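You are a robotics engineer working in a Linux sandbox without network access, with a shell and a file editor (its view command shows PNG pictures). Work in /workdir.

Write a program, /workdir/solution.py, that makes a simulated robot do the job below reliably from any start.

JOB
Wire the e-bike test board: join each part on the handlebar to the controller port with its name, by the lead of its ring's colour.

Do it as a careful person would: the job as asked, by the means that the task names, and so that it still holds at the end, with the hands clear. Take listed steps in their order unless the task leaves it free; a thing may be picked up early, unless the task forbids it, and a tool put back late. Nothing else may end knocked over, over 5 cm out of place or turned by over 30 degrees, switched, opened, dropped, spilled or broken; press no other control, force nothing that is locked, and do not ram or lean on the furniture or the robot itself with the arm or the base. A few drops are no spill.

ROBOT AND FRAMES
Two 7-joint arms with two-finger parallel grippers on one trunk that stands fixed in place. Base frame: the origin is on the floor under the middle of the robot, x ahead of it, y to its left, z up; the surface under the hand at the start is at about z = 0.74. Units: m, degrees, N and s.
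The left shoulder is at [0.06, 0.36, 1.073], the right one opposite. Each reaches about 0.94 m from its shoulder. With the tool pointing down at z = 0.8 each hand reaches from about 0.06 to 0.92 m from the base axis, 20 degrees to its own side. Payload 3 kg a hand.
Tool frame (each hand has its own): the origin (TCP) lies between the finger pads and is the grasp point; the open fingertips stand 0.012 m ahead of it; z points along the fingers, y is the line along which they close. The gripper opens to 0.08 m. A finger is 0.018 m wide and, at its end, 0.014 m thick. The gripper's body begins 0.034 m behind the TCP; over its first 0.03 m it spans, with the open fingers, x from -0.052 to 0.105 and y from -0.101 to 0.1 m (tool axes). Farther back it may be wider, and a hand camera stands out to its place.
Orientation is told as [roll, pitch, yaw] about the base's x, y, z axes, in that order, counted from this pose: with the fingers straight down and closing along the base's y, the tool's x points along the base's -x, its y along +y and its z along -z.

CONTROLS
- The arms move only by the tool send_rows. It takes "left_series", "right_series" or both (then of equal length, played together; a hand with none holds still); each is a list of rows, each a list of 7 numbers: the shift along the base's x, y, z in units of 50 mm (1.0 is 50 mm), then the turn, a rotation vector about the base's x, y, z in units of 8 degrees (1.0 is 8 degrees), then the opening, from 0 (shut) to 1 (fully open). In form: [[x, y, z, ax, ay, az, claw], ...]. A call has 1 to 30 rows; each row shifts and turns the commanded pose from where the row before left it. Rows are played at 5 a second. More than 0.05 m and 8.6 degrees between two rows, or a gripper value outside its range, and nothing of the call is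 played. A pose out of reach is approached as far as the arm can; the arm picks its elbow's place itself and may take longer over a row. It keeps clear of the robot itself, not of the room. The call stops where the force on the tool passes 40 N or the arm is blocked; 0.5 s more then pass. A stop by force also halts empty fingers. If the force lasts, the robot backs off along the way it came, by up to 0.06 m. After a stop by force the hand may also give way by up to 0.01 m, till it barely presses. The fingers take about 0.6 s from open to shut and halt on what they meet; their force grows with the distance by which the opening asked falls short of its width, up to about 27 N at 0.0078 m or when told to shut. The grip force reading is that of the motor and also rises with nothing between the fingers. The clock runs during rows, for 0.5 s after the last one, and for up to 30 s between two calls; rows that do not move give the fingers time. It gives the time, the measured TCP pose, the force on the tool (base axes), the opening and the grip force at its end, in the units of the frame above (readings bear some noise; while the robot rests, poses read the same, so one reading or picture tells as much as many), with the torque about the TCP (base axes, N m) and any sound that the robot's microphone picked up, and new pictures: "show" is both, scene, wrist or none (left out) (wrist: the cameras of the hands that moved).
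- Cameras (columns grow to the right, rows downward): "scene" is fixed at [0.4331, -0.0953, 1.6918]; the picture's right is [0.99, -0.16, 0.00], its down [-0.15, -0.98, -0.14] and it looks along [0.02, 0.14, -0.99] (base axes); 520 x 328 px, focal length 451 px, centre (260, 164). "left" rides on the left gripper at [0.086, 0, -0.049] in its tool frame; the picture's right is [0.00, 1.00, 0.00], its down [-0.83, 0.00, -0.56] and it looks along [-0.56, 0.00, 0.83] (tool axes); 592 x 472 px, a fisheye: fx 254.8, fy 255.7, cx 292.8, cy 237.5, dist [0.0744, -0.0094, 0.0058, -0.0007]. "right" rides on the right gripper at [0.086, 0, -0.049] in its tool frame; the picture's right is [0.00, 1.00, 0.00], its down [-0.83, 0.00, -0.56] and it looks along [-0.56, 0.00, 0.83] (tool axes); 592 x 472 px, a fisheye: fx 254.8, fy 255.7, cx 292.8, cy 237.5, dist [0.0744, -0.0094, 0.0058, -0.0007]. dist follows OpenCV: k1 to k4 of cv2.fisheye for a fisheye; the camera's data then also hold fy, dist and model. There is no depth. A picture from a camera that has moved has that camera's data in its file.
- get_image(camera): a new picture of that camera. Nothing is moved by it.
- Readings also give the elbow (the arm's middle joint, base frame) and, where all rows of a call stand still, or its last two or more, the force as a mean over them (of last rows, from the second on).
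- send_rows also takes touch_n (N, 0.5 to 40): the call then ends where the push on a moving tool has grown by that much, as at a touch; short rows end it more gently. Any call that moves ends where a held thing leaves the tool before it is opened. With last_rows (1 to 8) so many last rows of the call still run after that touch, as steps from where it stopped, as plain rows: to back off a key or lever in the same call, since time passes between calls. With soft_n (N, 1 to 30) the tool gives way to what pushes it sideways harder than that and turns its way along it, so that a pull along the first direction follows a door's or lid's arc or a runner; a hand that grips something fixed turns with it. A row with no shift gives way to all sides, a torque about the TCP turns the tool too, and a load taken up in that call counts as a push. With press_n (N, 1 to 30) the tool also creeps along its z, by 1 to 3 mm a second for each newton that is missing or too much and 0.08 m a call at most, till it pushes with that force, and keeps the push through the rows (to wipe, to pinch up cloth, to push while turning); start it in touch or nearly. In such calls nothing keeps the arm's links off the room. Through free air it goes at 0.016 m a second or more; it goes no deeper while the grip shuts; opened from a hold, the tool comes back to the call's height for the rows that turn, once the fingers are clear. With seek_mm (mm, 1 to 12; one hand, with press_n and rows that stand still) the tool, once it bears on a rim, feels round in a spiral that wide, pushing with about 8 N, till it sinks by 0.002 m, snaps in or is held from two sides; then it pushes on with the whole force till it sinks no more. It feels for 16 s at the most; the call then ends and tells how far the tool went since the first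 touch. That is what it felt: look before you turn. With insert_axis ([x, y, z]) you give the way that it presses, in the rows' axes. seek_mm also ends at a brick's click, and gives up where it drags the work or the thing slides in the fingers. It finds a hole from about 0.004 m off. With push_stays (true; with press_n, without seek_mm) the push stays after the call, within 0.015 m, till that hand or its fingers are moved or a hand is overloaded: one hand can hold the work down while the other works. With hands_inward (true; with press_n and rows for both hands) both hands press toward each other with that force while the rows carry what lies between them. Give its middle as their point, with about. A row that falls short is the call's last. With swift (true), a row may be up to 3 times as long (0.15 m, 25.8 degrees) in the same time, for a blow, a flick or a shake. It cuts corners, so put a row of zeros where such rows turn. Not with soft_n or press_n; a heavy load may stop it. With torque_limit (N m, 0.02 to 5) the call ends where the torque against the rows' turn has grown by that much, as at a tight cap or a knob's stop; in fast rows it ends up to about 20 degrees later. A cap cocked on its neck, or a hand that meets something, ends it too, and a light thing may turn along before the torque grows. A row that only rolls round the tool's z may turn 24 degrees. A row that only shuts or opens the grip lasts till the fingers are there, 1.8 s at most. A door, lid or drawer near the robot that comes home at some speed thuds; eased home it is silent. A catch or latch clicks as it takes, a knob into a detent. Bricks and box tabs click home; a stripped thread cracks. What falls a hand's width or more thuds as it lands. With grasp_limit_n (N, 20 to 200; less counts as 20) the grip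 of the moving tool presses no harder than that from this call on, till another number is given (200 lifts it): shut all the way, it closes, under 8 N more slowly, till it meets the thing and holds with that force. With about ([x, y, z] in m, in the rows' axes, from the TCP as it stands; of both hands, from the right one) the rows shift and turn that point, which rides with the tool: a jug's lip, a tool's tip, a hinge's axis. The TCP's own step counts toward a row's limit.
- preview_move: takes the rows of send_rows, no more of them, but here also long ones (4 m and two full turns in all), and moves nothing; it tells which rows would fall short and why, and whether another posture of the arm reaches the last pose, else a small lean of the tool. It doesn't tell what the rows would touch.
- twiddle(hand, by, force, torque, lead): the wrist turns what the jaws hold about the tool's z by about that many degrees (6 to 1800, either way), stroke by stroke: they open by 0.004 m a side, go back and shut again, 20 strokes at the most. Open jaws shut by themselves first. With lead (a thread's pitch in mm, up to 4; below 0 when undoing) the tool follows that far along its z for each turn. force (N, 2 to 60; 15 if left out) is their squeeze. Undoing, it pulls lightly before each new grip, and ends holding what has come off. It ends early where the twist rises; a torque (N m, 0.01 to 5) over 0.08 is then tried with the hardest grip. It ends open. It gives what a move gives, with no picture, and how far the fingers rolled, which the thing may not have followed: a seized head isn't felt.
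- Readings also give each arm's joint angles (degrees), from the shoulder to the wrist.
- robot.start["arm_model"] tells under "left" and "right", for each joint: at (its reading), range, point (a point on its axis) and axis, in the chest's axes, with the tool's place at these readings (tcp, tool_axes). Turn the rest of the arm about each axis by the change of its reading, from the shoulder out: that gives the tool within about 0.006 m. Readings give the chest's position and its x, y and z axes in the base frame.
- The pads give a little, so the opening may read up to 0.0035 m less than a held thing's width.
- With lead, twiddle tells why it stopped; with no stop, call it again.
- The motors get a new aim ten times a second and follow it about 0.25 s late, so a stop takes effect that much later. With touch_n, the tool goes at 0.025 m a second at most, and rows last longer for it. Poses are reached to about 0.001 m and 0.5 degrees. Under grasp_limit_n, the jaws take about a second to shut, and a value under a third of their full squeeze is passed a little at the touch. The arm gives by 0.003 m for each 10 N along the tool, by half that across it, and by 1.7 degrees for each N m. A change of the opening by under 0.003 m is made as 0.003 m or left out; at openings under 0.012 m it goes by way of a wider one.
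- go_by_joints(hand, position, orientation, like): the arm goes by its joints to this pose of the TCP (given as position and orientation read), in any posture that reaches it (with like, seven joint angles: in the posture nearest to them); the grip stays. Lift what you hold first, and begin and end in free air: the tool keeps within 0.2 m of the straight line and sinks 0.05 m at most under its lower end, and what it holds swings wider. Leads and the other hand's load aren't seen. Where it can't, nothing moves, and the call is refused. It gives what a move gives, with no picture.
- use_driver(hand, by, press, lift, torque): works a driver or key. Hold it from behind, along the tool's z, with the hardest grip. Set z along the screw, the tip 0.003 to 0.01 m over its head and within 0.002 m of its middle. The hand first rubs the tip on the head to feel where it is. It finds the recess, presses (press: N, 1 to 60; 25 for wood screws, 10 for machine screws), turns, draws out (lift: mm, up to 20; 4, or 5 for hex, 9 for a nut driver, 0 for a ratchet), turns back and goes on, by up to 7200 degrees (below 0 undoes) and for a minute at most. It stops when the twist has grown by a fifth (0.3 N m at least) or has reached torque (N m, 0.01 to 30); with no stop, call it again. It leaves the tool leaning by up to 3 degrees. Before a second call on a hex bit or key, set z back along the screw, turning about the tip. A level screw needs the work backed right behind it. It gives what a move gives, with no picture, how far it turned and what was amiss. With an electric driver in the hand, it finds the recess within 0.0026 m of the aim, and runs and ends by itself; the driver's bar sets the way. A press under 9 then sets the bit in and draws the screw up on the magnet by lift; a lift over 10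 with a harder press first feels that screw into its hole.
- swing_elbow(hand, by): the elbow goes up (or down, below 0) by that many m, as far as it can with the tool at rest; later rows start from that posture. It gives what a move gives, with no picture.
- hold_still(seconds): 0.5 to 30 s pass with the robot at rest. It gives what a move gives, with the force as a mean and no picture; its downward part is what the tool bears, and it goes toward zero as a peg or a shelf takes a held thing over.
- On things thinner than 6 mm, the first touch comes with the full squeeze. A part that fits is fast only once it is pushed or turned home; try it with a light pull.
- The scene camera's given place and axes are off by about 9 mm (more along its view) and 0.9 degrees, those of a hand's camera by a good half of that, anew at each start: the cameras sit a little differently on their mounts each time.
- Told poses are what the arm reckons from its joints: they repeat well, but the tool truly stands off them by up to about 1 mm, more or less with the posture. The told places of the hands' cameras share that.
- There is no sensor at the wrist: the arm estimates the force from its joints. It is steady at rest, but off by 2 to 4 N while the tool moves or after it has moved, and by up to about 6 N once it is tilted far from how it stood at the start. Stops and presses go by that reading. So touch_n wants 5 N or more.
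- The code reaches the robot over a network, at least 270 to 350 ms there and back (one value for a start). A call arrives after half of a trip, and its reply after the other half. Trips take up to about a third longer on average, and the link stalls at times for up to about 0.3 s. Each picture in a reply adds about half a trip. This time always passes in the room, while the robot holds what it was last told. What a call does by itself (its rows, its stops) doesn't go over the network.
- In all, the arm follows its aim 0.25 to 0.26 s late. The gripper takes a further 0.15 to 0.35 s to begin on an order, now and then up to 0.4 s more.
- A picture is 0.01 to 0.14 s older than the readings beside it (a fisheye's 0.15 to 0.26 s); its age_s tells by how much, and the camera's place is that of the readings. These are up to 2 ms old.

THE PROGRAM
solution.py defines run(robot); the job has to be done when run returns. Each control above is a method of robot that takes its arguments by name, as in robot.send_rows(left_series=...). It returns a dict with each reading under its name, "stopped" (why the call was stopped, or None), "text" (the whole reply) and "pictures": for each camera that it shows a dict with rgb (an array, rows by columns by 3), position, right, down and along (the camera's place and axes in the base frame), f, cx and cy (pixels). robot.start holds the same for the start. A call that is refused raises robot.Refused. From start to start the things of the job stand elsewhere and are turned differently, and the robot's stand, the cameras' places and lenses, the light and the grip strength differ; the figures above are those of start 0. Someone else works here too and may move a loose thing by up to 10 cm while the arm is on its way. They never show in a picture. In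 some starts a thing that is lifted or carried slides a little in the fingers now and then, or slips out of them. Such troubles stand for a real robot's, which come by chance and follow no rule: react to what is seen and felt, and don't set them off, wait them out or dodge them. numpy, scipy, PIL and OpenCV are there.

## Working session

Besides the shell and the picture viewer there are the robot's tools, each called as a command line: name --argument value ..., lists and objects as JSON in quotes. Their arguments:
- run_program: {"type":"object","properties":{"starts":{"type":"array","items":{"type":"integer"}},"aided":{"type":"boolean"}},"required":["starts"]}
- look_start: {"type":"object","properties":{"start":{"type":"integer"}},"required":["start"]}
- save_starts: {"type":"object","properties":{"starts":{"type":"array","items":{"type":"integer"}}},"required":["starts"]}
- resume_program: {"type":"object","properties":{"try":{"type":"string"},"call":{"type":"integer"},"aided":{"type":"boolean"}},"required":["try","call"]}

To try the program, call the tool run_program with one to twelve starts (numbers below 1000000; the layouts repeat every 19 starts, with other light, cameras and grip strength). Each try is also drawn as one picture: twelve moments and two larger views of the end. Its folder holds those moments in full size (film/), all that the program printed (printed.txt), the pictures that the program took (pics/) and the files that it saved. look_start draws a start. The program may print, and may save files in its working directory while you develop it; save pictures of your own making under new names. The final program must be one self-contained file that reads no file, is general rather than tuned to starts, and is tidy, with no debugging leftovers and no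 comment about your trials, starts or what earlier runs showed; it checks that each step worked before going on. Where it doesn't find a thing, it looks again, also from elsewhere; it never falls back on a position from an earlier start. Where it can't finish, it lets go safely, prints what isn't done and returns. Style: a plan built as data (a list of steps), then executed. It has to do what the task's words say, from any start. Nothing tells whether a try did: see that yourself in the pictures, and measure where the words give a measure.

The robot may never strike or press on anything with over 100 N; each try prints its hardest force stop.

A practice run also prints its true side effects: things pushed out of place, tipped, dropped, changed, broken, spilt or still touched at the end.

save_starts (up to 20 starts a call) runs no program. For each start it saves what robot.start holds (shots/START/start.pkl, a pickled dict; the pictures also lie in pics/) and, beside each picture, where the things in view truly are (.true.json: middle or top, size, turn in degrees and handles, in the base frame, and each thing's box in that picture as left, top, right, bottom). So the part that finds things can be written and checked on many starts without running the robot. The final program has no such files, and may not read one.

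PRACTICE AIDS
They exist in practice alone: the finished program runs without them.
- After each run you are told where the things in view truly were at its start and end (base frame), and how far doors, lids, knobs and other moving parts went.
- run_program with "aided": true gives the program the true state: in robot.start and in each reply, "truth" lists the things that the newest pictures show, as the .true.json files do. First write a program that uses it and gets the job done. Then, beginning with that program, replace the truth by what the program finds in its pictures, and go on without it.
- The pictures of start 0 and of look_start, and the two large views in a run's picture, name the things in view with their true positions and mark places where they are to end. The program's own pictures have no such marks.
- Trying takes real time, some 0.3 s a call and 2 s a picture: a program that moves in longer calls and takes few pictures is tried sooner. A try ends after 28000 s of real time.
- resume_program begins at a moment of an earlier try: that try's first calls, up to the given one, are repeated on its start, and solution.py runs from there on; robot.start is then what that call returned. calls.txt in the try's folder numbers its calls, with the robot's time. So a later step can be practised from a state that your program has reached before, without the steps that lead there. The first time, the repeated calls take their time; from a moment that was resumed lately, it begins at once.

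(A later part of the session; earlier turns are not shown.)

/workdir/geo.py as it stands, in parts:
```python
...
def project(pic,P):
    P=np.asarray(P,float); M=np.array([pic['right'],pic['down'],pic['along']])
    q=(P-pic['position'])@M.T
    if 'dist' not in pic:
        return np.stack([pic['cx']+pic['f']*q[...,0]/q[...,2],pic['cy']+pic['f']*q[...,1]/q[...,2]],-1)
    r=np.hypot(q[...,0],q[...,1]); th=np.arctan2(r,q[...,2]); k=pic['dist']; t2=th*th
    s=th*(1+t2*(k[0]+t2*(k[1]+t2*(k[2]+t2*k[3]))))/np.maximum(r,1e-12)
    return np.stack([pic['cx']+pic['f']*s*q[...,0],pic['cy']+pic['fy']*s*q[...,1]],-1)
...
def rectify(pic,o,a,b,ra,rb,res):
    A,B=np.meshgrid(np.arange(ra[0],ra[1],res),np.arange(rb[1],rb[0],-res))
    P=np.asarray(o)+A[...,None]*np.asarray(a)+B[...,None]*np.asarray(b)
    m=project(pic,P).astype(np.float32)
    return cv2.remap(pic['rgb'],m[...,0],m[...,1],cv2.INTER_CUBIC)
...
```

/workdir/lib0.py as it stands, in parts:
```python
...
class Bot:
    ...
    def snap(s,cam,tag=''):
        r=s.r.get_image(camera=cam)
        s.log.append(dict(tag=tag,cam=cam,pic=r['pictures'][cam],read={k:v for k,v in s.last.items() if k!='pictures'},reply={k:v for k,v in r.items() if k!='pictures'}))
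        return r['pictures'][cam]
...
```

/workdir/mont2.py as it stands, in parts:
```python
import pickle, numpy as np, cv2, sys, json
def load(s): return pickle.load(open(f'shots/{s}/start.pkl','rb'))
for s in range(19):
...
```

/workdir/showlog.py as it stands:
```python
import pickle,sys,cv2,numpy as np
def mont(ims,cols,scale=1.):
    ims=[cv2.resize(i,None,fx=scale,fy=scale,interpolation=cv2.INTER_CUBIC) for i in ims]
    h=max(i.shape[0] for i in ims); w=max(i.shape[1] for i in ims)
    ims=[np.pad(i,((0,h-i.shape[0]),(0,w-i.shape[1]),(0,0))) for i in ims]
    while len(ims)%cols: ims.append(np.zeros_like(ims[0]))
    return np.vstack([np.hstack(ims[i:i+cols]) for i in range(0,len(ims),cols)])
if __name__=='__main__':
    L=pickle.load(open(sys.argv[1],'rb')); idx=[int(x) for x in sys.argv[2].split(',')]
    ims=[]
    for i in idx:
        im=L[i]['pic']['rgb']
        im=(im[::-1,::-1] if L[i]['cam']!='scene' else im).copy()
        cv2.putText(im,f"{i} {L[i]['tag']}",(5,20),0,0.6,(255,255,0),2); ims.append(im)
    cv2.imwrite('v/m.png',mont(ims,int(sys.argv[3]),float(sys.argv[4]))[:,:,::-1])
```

View /workdir/v/m.png

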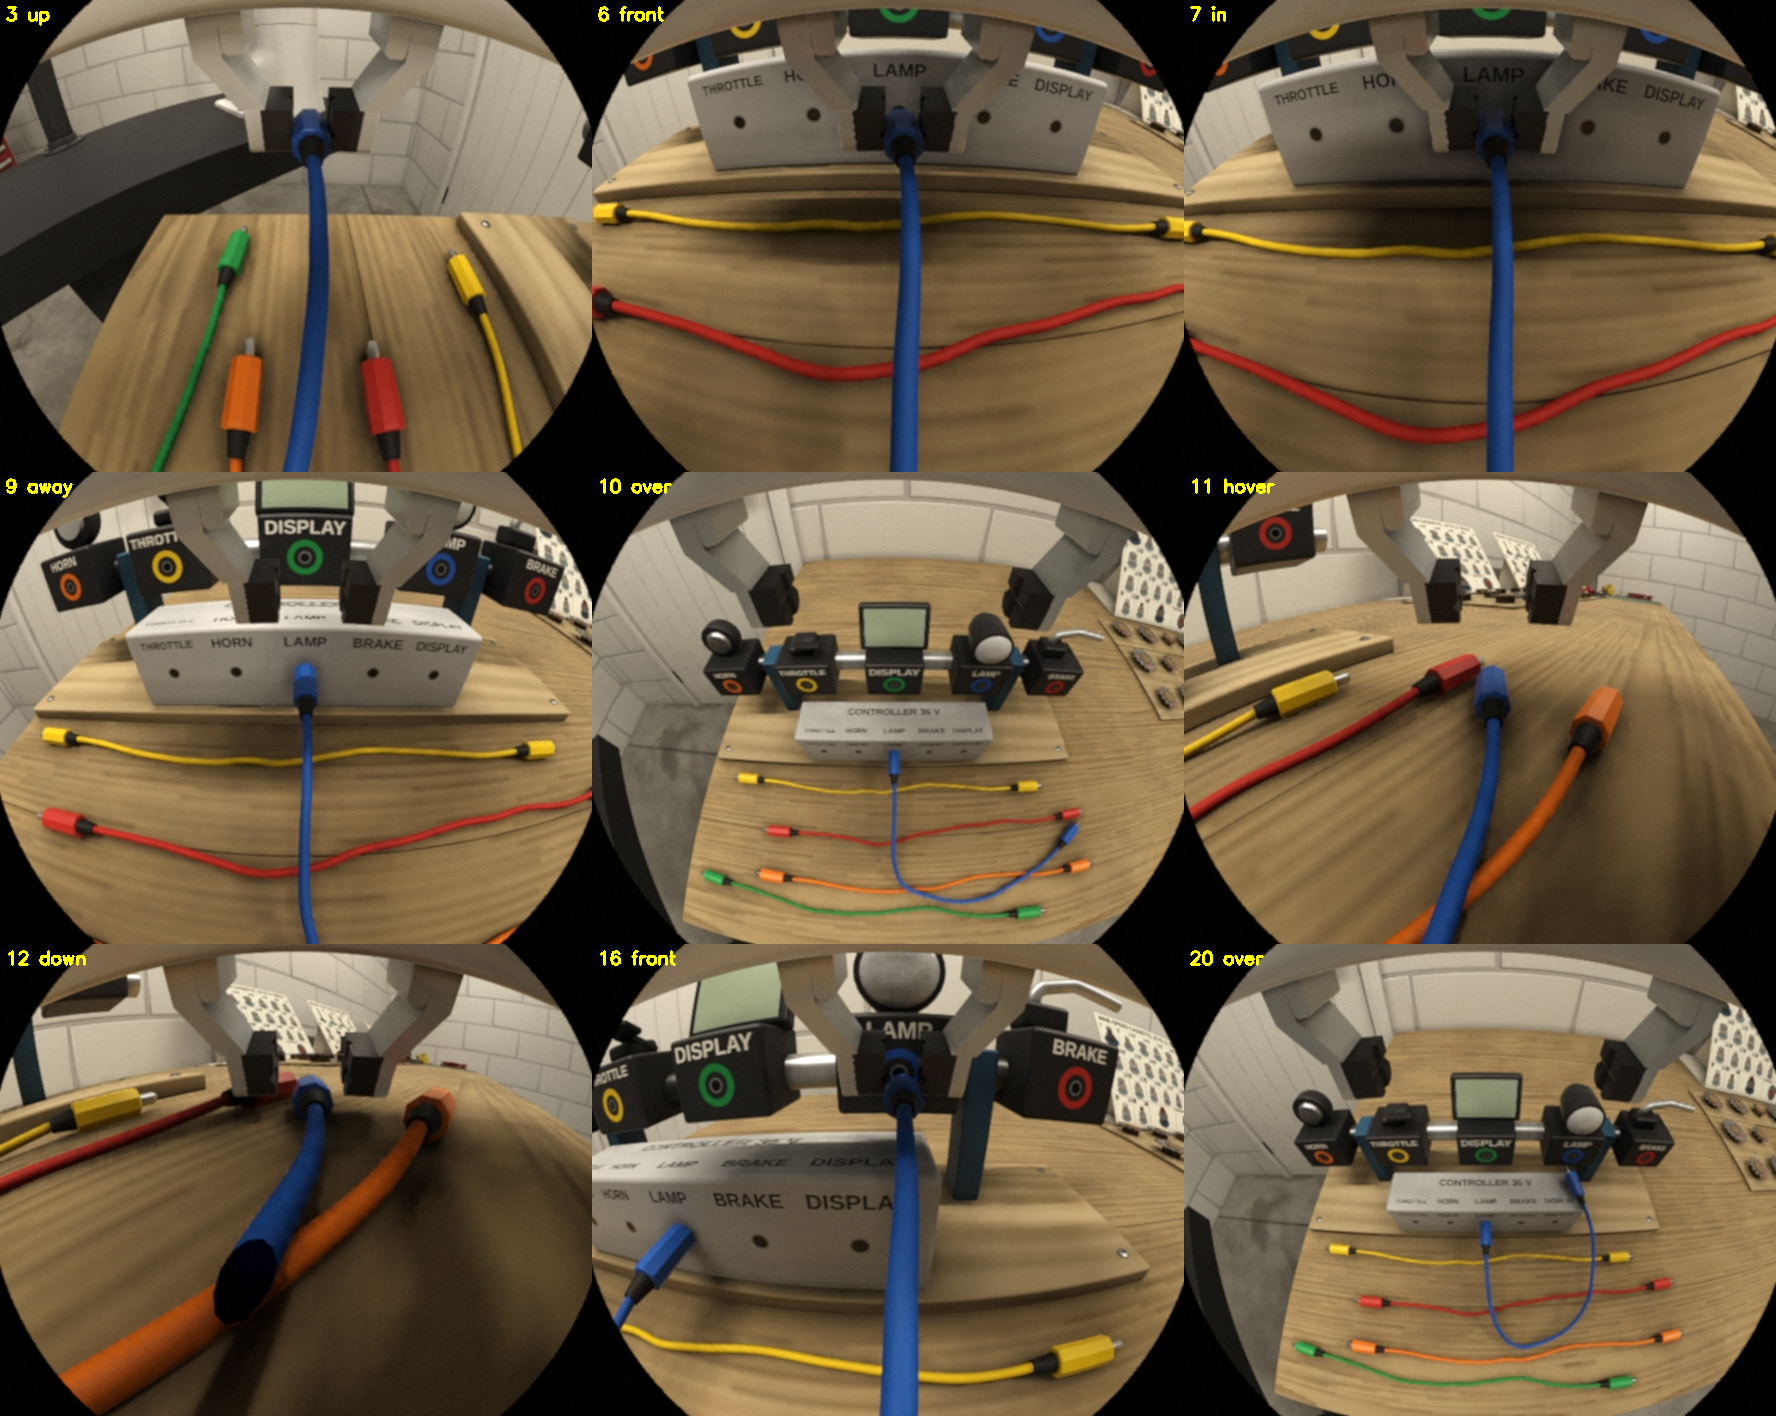

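```bash
cd /workdir; python3 showlog.py runs/006_start0/log.pkl 11,19,27,29,38,40 3 1.0
```

```text
(no output)
```

View /workdir/v/m.png

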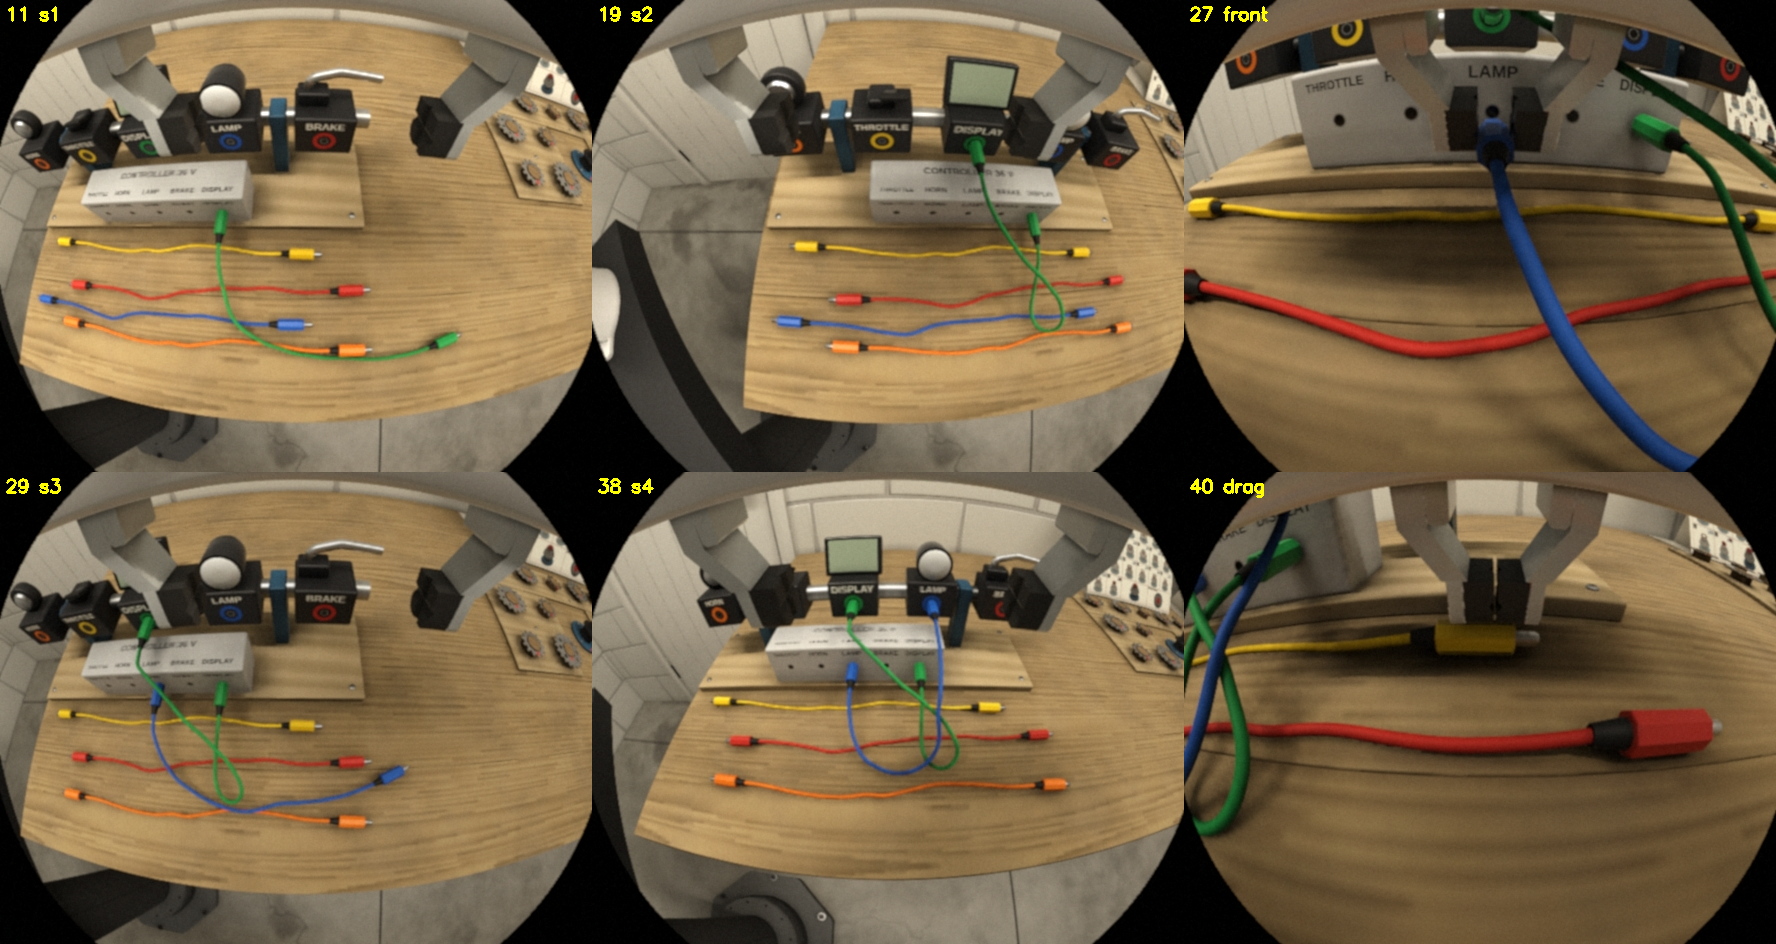

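```bash
cd /workdir; cat > t_coarse.py <<'E'
import pickle,numpy as np,cv2,json,time
from geo import *
from showlog import mont
def coarse(pic,table=0.74):
    res=0.004
    xs=np.arange(0.1,1.15,res); ys=np.arange(-0.65,0.65,res)
    X,Y=np.meshgrid(xs,ys)
    def layer(z):
        m=project(pic,np.stack([X,Y,np.full_like(X,z)],-1)).astype(np.float32)
        im=cv2.remap(pic['rgb'],m[...,0],m[...,1],cv2.INTER_LINEAR,borderValue=(90,90,90)).astype(np.float32)+1
        return im
    med=np.median(pic['rgb'].max(2))
    a=layer(table+0.066); b=layer(table+0.121)
    blue=lambda im: im[...,2]/im.max(2)
    pale=np.clip((blue(a)-0.7)/0.1,0,1)*np.clip(a.max(2)/med-0.4,0,1)
    dark=np.clip((0.8-b.max(2)/med)/0.3,0,1)
    g=np.arange(-65,66)*res; A,B=np.meshgrid(g,g)
    best=(-9,)
    for yaw in np.radians(np.arange(0,360,3)):
        n=A*np.cos(yaw)+B*np.sin(yaw); u=A*np.sin(yaw)-B*np.cos(yaw)
        top=(abs(u)<0.103)&(n>0.002)&(n<0.048)
        rim=(abs(u)<0.16)&(n>-0.06)&(n<0.048)&~((abs(u)<0.112)&(n>-0.025))
        parts=(abs(u)<0.22)&(abs((u+0.0475)%0.095-0.0475)<0.027)&(n>0.054)&(n<0.092)
        off=(abs(u)<0.22)&((abs(n-0.15)<0.02)|(abs(n+0.03)<0.02))
        k1=(top/top.sum()-rim/rim.sum()).astype(np.float32); k2=(parts/parts.sum()-off/off.sum()).astype(np.float32)
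        s=np.minimum(cv2.filter2D(pale,-1,k1),0.9)+cv2.filter2D(dark,-1,k2)
        _,v,_,(j,i)=cv2.minMaxLoc(s)
        if v>best[0]: best=(v,xs[j],ys[i],np.degrees(yaw))
    return best
if __name__=='__main__':
    ims=[]; out={}
    for s in range(19):
        d=pickle.load(open(f'shots/{s}/start.pkl','rb')); pic=d['pictures']['scene']
        t=time.time(); b=coarse(pic); print(s,np.round(b,3),round(time.time()-t,1)); out[s]=b
        yaw=np.radians(b[3]); n=np.array([np.cos(yaw),np.sin(yaw),0]); u=np.array([np.sin(yaw),-np.cos(yaw),0]); O=np.array([b[1],b[2],0])
        im=rectify(pic,O+0.746*Z,u,n,(-0.27,0.33),(-0.24,0.1),0.0014).copy()
        cv2.putText(im,str(s),(5,20),0,0.7,(255,255,0),2); ims.append(im)
    cv2.imwrite('v/m.png',mont(ims,4)[:,:,::-1]); pickle.dump(out,open('coarse.pkl','wb'))
E
python3 t_coarse.py
```

```text
0 [1.632e+00 5.720e-01 3.800e-02 4.500e+01] 1.9
1 [ 1.718  0.532  0.098 45.   ] 1.9
2 [ 1.597  0.576  0.058 48.   ] 1.9
3 [ 1.6    0.636  0.062 48.   ] 1.9
4 [ 1.735  0.64   0.05  42.   ] 1.9
5 [ 1.773  0.54   0.094 45.   ] 1.8
6 [ 1.732  0.524  0.082 45.   ] 1.8
7 [ 1.715  0.728  0.046 45.   ] 1.8
8 [ 1.769  0.556  0.078 45.   ] 1.8
9 [ 1.519  0.568  0.046 45.   ] 1.8
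10 [1.748e+00 6.480e-01 4.200e-02 4.500e+01] 1.5
11 [ 1.64   0.576  0.066 45.   ] 1.3
12 [ 1.675  0.588  0.05  45.   ] 1.4
13 [ 1.701  0.6    0.062 45.   ] 1.3
14 [ 1.664  0.58   0.062 45.   ] 1.3
15 [ 1.672e+00  6.320e-01 -2.000e-03  4.800e+01] 1.3
16 [ 1.759  0.536  0.09  45.   ] 1.3
17 [1.673e+00 6.040e-01 2.200e-02 4.500e+01] 1.3
18 [1.762e+00 6.040e-01 1.400e-02 4.500e+01] 1.9
```

View /workdir/v/m.png

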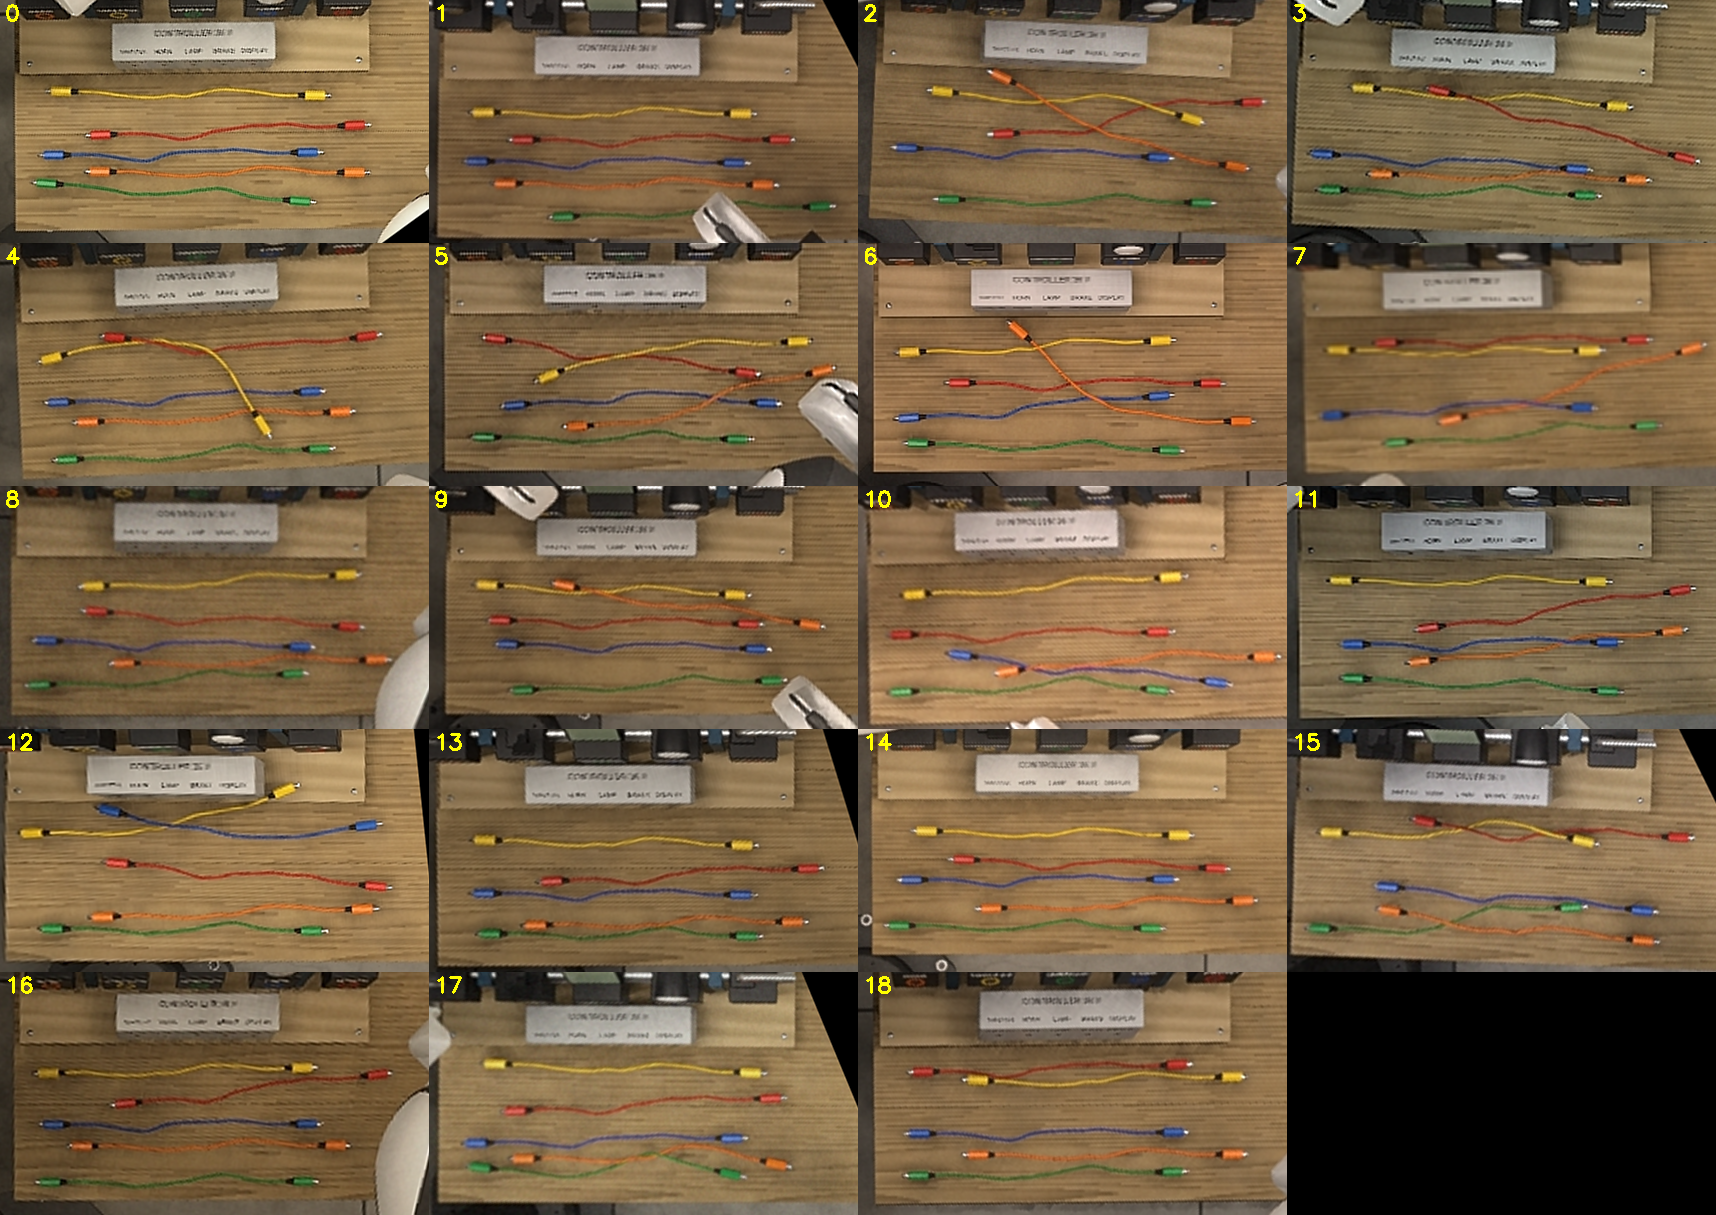

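```bash
cd /workdir && ls -la && cat geo.py && cat lib0.py && cat lib1.py && cat solution.py
```

```text
total 76
drwxr-xr-x  7 agent agent 4096 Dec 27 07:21 .
drwxr-xr-x 22 root  root  4096 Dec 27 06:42 ..
-rw-r--r--  1 agent agent 2710 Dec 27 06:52 ba0.py
-rw-r--r--  1 agent agent  470 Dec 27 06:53 cal0.pkl
-rw-r--r--  1 agent agent 1451 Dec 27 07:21 coarse.pkl
-rw-r--r--  1 agent agent 2494 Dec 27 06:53 geo.py
-rw-r--r--  1 agent agent 1665 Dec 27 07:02 lib0.py
-rw-r--r--  1 agent agent 4120 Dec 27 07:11 lib1.py
-rw-r--r--  1 agent agent  645 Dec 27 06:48 mont.py
-rw-r--r--  1 agent agent 1038 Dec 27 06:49 mont2.py
drwxr-xr-x  2 agent agent 4096 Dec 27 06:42 pics
drwxr-xr-x  7 agent agent 4096 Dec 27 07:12 runs
drwxr-xr-x 21 agent agent 4096 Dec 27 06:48 shots
-rw-r--r--  1 agent agent  844 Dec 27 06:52 showlog.py
-rw-r--r--  1 agent agent 1237 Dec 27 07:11 solution.py
drwxr-xr-x  3 agent agent 4096 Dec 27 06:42 start0
-rw-r--r--  1 agent agent 2066 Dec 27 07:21 t_coarse.py
drwxr-xr-x  2 agent agent 4096 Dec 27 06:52 v
import numpy as np, cv2
def project(pic,P):
    P=np.asarray(P,float); M=np.array([pic['right'],pic['down'],pic['along']])
    q=(P-pic['position'])@M.T
    if 'dist' not in pic:
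        return np.stack([pic['cx']+pic['f']*q[...,0]/q[...,2],pic['cy']+pic['f']*q[...,1]/q[...,2]],-1)
    r=np.hypot(q[...,0],q[...,1]); th=np.arctan2(r,q[...,2]); k=pic['dist']; t2=th*th
    s=th*(1+t2*(k[0]+t2*(k[1]+t2*(k[2]+t2*k[3]))))/np.maximum(r,1e-12)
    return np.stack([pic['cx']+pic['f']*s*q[...,0],pic['cy']+pic['fy']*s*q[...,1]],-1)
def ray(pic,px):
    px=np.asarray(px,float); M=np.array([pic['right'],pic['down'],pic['along']])
    x=(px[...,0]-pic['cx'])/pic['f']; y=(px[...,1]-pic['cy'])/pic.get('fy',pic['f'])
    if 'dist' not in pic: q=np.stack([x,y,np.ones_like(x)],-1)
    else:
        rd=np.hypot(x,y); th=rd.copy(); k=pic['dist']
        for _ in range(12):
            t2=th*th; th=rd/(1+t2*(k[0]+t2*(k[1]+t2*(k[2]+t2*k[3]))))
        s=np.sin(th)/np.maximum(rd,1e-12); q=np.stack([x*s,y*s,np.cos(th)],-1)
    d=q@M; return d/np.linalg.norm(d,axis=-1,keepdims=True)
def rectify(pic,o,a,b,ra,rb,res):
    A,B=np.meshgrid(np.arange(ra[0],ra[1],res),np.arange(rb[1],rb[0],-res))
    P=np.asarray(o)+A[...,None]*np.asarray(a)+B[...,None]*np.asarray(b)
    m=project(pic,P).astype(np.float32)
    return cv2.remap(pic['rgb'],m[...,0],m[...,1],cv2.INTER_CUBIC)
def tri(pics,pxs):
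    A=np.zeros((3,3)); b=np.zeros(3)
    for p,x in zip(pics,pxs):
        d=ray(p,x); M=np.eye(3)-np.outer(d,d); A+=M; b+=M@p['position']
    return np.linalg.solve(A,b)
U=np.array([1,-1,0])/2**.5; N=np.array([1,1,0])/2**.5; Z=np.array([0,0,1.])
from scipy.spatial.transform import Rotation as Rot
def corr(pic,c):
    M=np.array([pic['right'],pic['down'],pic['along']]); q=dict(pic)
    q['position']=pic['position']+c[:3]@M
    q['right'],q['down'],q['along']=Rot.from_rotvec(c[3:6]).as_matrix().T@M
    return q
def grid(im,ra,rb,res,step=0.01):
    im=im.copy()
    for a in np.arange(np.ceil(ra[0]/step)*step,ra[1],step):
        x=int(round((a-ra[0])/res)); big=abs(round(a/step))%5==0
        cv2.line(im,(x,0),(x,14 if big else 7),(0,255,255),1)
        if big: cv2.putText(im,f'{a*1000:.0f}',(x-10,26),0,0.4,(0,255,255),1)
    for b in np.arange(np.ceil(rb[0]/step)*step,rb[1],step):
        y=int(round((rb[1]-b)/res)); big=abs(round(b/step))%2==0
        cv2.line(im,(0,y),(14 if big else 7,y),(0,255,255),1)
        if big: cv2.putText(im,f'{b*1000:.0f}',(16,y+4),0,0.4,(0,255,255),1)
    return im
import numpy as np, cv2, pickle, math
from scipy.spatial.transform import Rotation as Rot
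R0=np.diag([-1.,1.,-1.])
def rpy2R(o): return Rot.from_euler('xyz',o,degrees=True).as_matrix()@R0
def toolR(yaw,lean=0.,roll=0.):
    # lean>0: fingers point forward (toward yaw), hand leans back
    return Rot.from_euler('xyz',[roll,-lean,yaw],degrees=True).as_matrix()@R0
class Bot:
    def __init__(s,robot):
        s.r=robot; s.last=robot.start; s.claw={'left':1.,'right':1.}; s.log=[]; s.cmd={h:s.pose(h) for h in ('left','right')}
    def pose(s,h): return np.array(s.last[h+'_position']),rpy2R(s.last[h+'_orientation'])
    def rows(s,h,p,R,claw=None,step=0.045,ang=8.):
        p0,Rc=s.cmd[h]; s.cmd[h]=(np.array(p,float),R)
        if claw is not None: s.claw[h]=claw
        d=np.array(p)-p0; w=np.degrees(Rot.from_matrix(R@Rc.T).as_rotvec())
        n=max(1,math.ceil(np.linalg.norm(d)/step),math.ceil(np.linalg.norm(w)/ang))
        return [list(d/n/0.05)+list(w/n/8)+[s.claw[h]]]*n
    def move(s,h,p,R,claw=None,step=0.045,ang=8.,still=1,**kw):
        rows=s.rows(h,p,R,claw,step,ang)+[[0,0,0,0,0,0,s.claw[h]]]*still
        while rows:
            s.last=s.r.send_rows(**{h+'_series':rows[:30]},**kw); rows=rows[30:]
            if s.last['stopped']: print('STOP',s.last['stopped']); s.cmd[h]=s.pose(h); break
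        return s.last
    def snap(s,cam,tag=''):
        r=s.r.get_image(camera=cam)
        s.log.append(dict(tag=tag,cam=cam,pic=r['pictures'][cam],read={k:v for k,v in s.last.items() if k!='pictures'},reply={k:v for k,v in r.items() if k!='pictures'}))
        return r['pictures'][cam]
    def save(s,name): pickle.dump(s.log,open(name,'wb'))
exec(open('/workdir/lib0.py').read())
U=np.array([1,-1,0])/2**.5; N=np.array([1,1,0])/2**.5; Z=np.array([0,0,1.])
O=np.array([0.5717,0.0563,0])
def B(p): p=np.array(p)-O; return np.round([p@U,p@N,p[2]],4)
def W(u,n,z): return O+u*U+n*N+z*Z
def rep(b,t=''):
    l=b.last; f=np.array(l.get('right_mean force',l['right_ft_force']))
    known=('t:','left','right','chest')
    print(t,'t',l['t'],B(l['right_position']).tolist(),'err',np.round((B(l['right_position'])-B(b.cmd['right'][0]))*1e3,1),l['right_orientation'],'F',np.round([f@U,f@N,f[2]],1),'w',l['right_gripper_width'],[x[:300] for x in l['text'].split('\n') if not x.startswith(known)])
def look(b,tag,cam='right'):
    b.snap(cam,tag); b.truth=b.log[-1]['reply']['truth']
def plugs(b,c): return [t for t in b.truth if t['name']==c+' plug']
def pt(b,c): print('   ',c,[ (B(t['centre']).tolist(),t.get('yaw'),t.get('tilt')) for t in plugs(b,c)])
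def path(b,pts,step=0.03,still=1,**kw):
    rows=[]
    for p,R in pts: rows+=b.rows('right',p,R,None,step)
    rows+=[[0,0,0,0,0,0,b.claw['right']]]*still
    while rows:
        b.last=b.r.send_rows(right_series=rows[:30],**kw); rows=rows[30:]
        if b.last['stopped']: print('STOP',b.last['stopped']); b.cmd['right']=b.pose('right'); break
def survey(b,tag,n=3):
    b.claw['right']=1
    for u,nn,z,yaw,lean in [(0.17,-0.06,0.97,45,-12),(-0.08,-0.06,0.97,45,-12),(0.05,-0.15,0.95,45,5)][:n]:
        path(b,[(W(u,nn,z),toolR(yaw,lean))],step=0.045,still=2); look(b,tag)
def pick(b,t,lean):
    P=t['centre']; yaw=t['yaw']+90
    d=np.array([np.cos(np.radians(yaw)),np.sin(np.radians(yaw)),0]); th=np.radians(lean)
    h=0.012*np.cos(th)+0.009*np.sin(th)+0.0008
    T=np.array([P[0],P[1],0.74+h])-0.004*d
    b.claw['right']=0.25
    path(b,[(T+0.17*Z,toolR(yaw,lean)),(T+0.04*Z,toolR(yaw,lean))],still=2,step=0.04); look(b,'hover')
    path(b,[(T,toolR(yaw,lean))],step=0.005,still=1,touch_n=7); rep(b,'down')
    b.claw['right']=0; path(b,[],still=3); rep(b,'shut')
    return yaw
def insert(b,c,hole,lean,off=(0,0),via=None):
    look(b,'held'); T=b.pose('right')[0]
    t=min(plugs(b,c),key=lambda t:np.linalg.norm(t['centre']-T))
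    E=hole-0.018*N+0.0085*Z
    path(b,[(E-0.022*N,toolR(45,lean))],step=0.015,still=2); rep(b,'front'); look(b,'front'); pt(b,c)
    T=b.pose('right')[0]; t=min(plugs(b,c),key=lambda t:np.linalg.norm(t['centre']-T))
    E=hole-0.014*N+(T-t['centre'])+off[0]*U+off[1]*Z
    path(b,[(E-0.013*N,toolR(45,lean))],step=0.005,still=1); rep(b,'near')
    b.last=b.r.send_rows(right_series=[[0]*7]*2,press_n=24,seek_mm=4,insert_axis=list(N)); rep(b,'seek'); b.cmd['right']=b.pose('right')
    print('   want',B(E))
    look(b,'in'); pt(b,c)
    b.claw['right']=0.25; path(b,[],still=3); rep(b,'open')
    p=b.cmd['right'][0]
    path(b,[(p+0.03*Z-0.012*N,toolR(45,lean)),(p+0.12*Z-0.05*N,toolR(45,lean))],step=0.02); rep(b,'away')
PORT=dict(yellow=-0.08,orange=-0.04,blue=0,red=0.04,green=0.08); SOCK=dict(orange=-0.19,yellow=-0.095,green=0,blue=0.095,red=0.19)
def first(b,c,lane,off=(0,0)):
    t=max(plugs(b,c),key=lambda t:B(t['centre'])[0]); yaw=pick(b,t,20)
    p=B(b.cmd['right'][0]); up=PORT[c]
    path(b,[(W(p[0],p[1],0.775),toolR(yaw,20)),(W(p[0]+0.15,-0.12,0.80),toolR(-45,20)),(W(0.45,-0.12,0.95),toolR(-45,20)),(W(0.42,-0.12,1.07),toolR(-45,20))],step=0.03); rep(b,'pulled'); look(b,'hang','scene'); look(b,'hang'); pt(b,c)
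    path(b,[(W(0.33,-0.08,1.07),toolR(45,20)),(W(up+0.22,lane,1.07),toolR(135,20))],step=0.03,still=3); look(b,'turned','scene'); pt(b,c)
    path(b,[(W(up+0.13,lane,0.96),toolR(135,20)),(W(up+0.04,lane+0.02,0.89),toolR(110,20))],step=0.02); look(b,'laid','scene'); pt(b,c)
    path(b,[(W(up,-0.08,0.87),toolR(45,20)),(W(up,-0.05,0.80),toolR(45,20))],step=0.02)
    insert(b,c,W(up,0,0.7788),20,off)
def second(b,c,off=(0,0)):
    lean=28 if c=='blue' else 20
    t=min(plugs(b,c),key=lambda t:t['centre'][2]); yaw=pick(b,t,lean); p=B(b.cmd['right'][0]); us=SOCK[c]
    path(b,[(W(p[0]-0.03,p[1],0.87),toolR(yaw,lean)),(W(us,-0.05,0.89),toolR(45,lean)),(W(us,-0.01,0.86),toolR(45,lean))],step=0.025)
    insert(b,c,W(us,0.0523,0.8338),lean,off)
exec(open('/workdir/lib1.py').read())
def run(robot):
    b=Bot(robot)
    b.move('left',[0.25,0.6,1.1],toolR(0))
    try:
        survey(b,'s0')
        first(b,'green',-0.17); survey(b,'s1'); pt(b,'green')
        second(b,'green',(0.002,0)); survey(b,'s2'); pt(b,'green')
        first(b,'blue',-0.18,(0,0.0)); survey(b,'s3'); pt(b,'blue')
        second(b,'blue',(0,-0.0025)); survey(b,'s4'); pt(b,'blue')
        t=max(plugs(b,'yellow'),key=lambda t:B(t['centre'])[0]); p=B(t['centre'])
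        b.claw['right']=0
        path(b,[(W(p[0],p[1]-0.03,0.9),toolR(45,10)),(W(p[0],p[1]+0.002,0.78),toolR(45,10))],still=2); look(b,'press')
        path(b,[(W(p[0],p[1]+0.002,0.76),toolR(45,10))],step=0.002,still=0,touch_n=5); rep(b,'touch')
        q=B(b.cmd['right'][0])
        path(b,[(W(q[0],q[1],q[2]-0.002),toolR(45,10))],still=2); rep(b,'pressed')
        path(b,[(W(q[0]+0.06,q[1],q[2]-0.002),toolR(45,10))],step=0.01,still=0); rep(b,'drag'); look(b,'drag'); pt(b,'yellow')
        path(b,[(W(q[0]+0.13,q[1]-0.02,q[2]-0.002),toolR(45,10))],step=0.01,still=0); rep(b,'drag'); look(b,'drag'); pt(b,'yellow')
        path(b,[(W(q[0]+0.13,q[1]-0.05,0.9),toolR(45,10))]); survey(b,'s5',1); pt(b,'yellow')
    finally: b.save('log.pkl')
```

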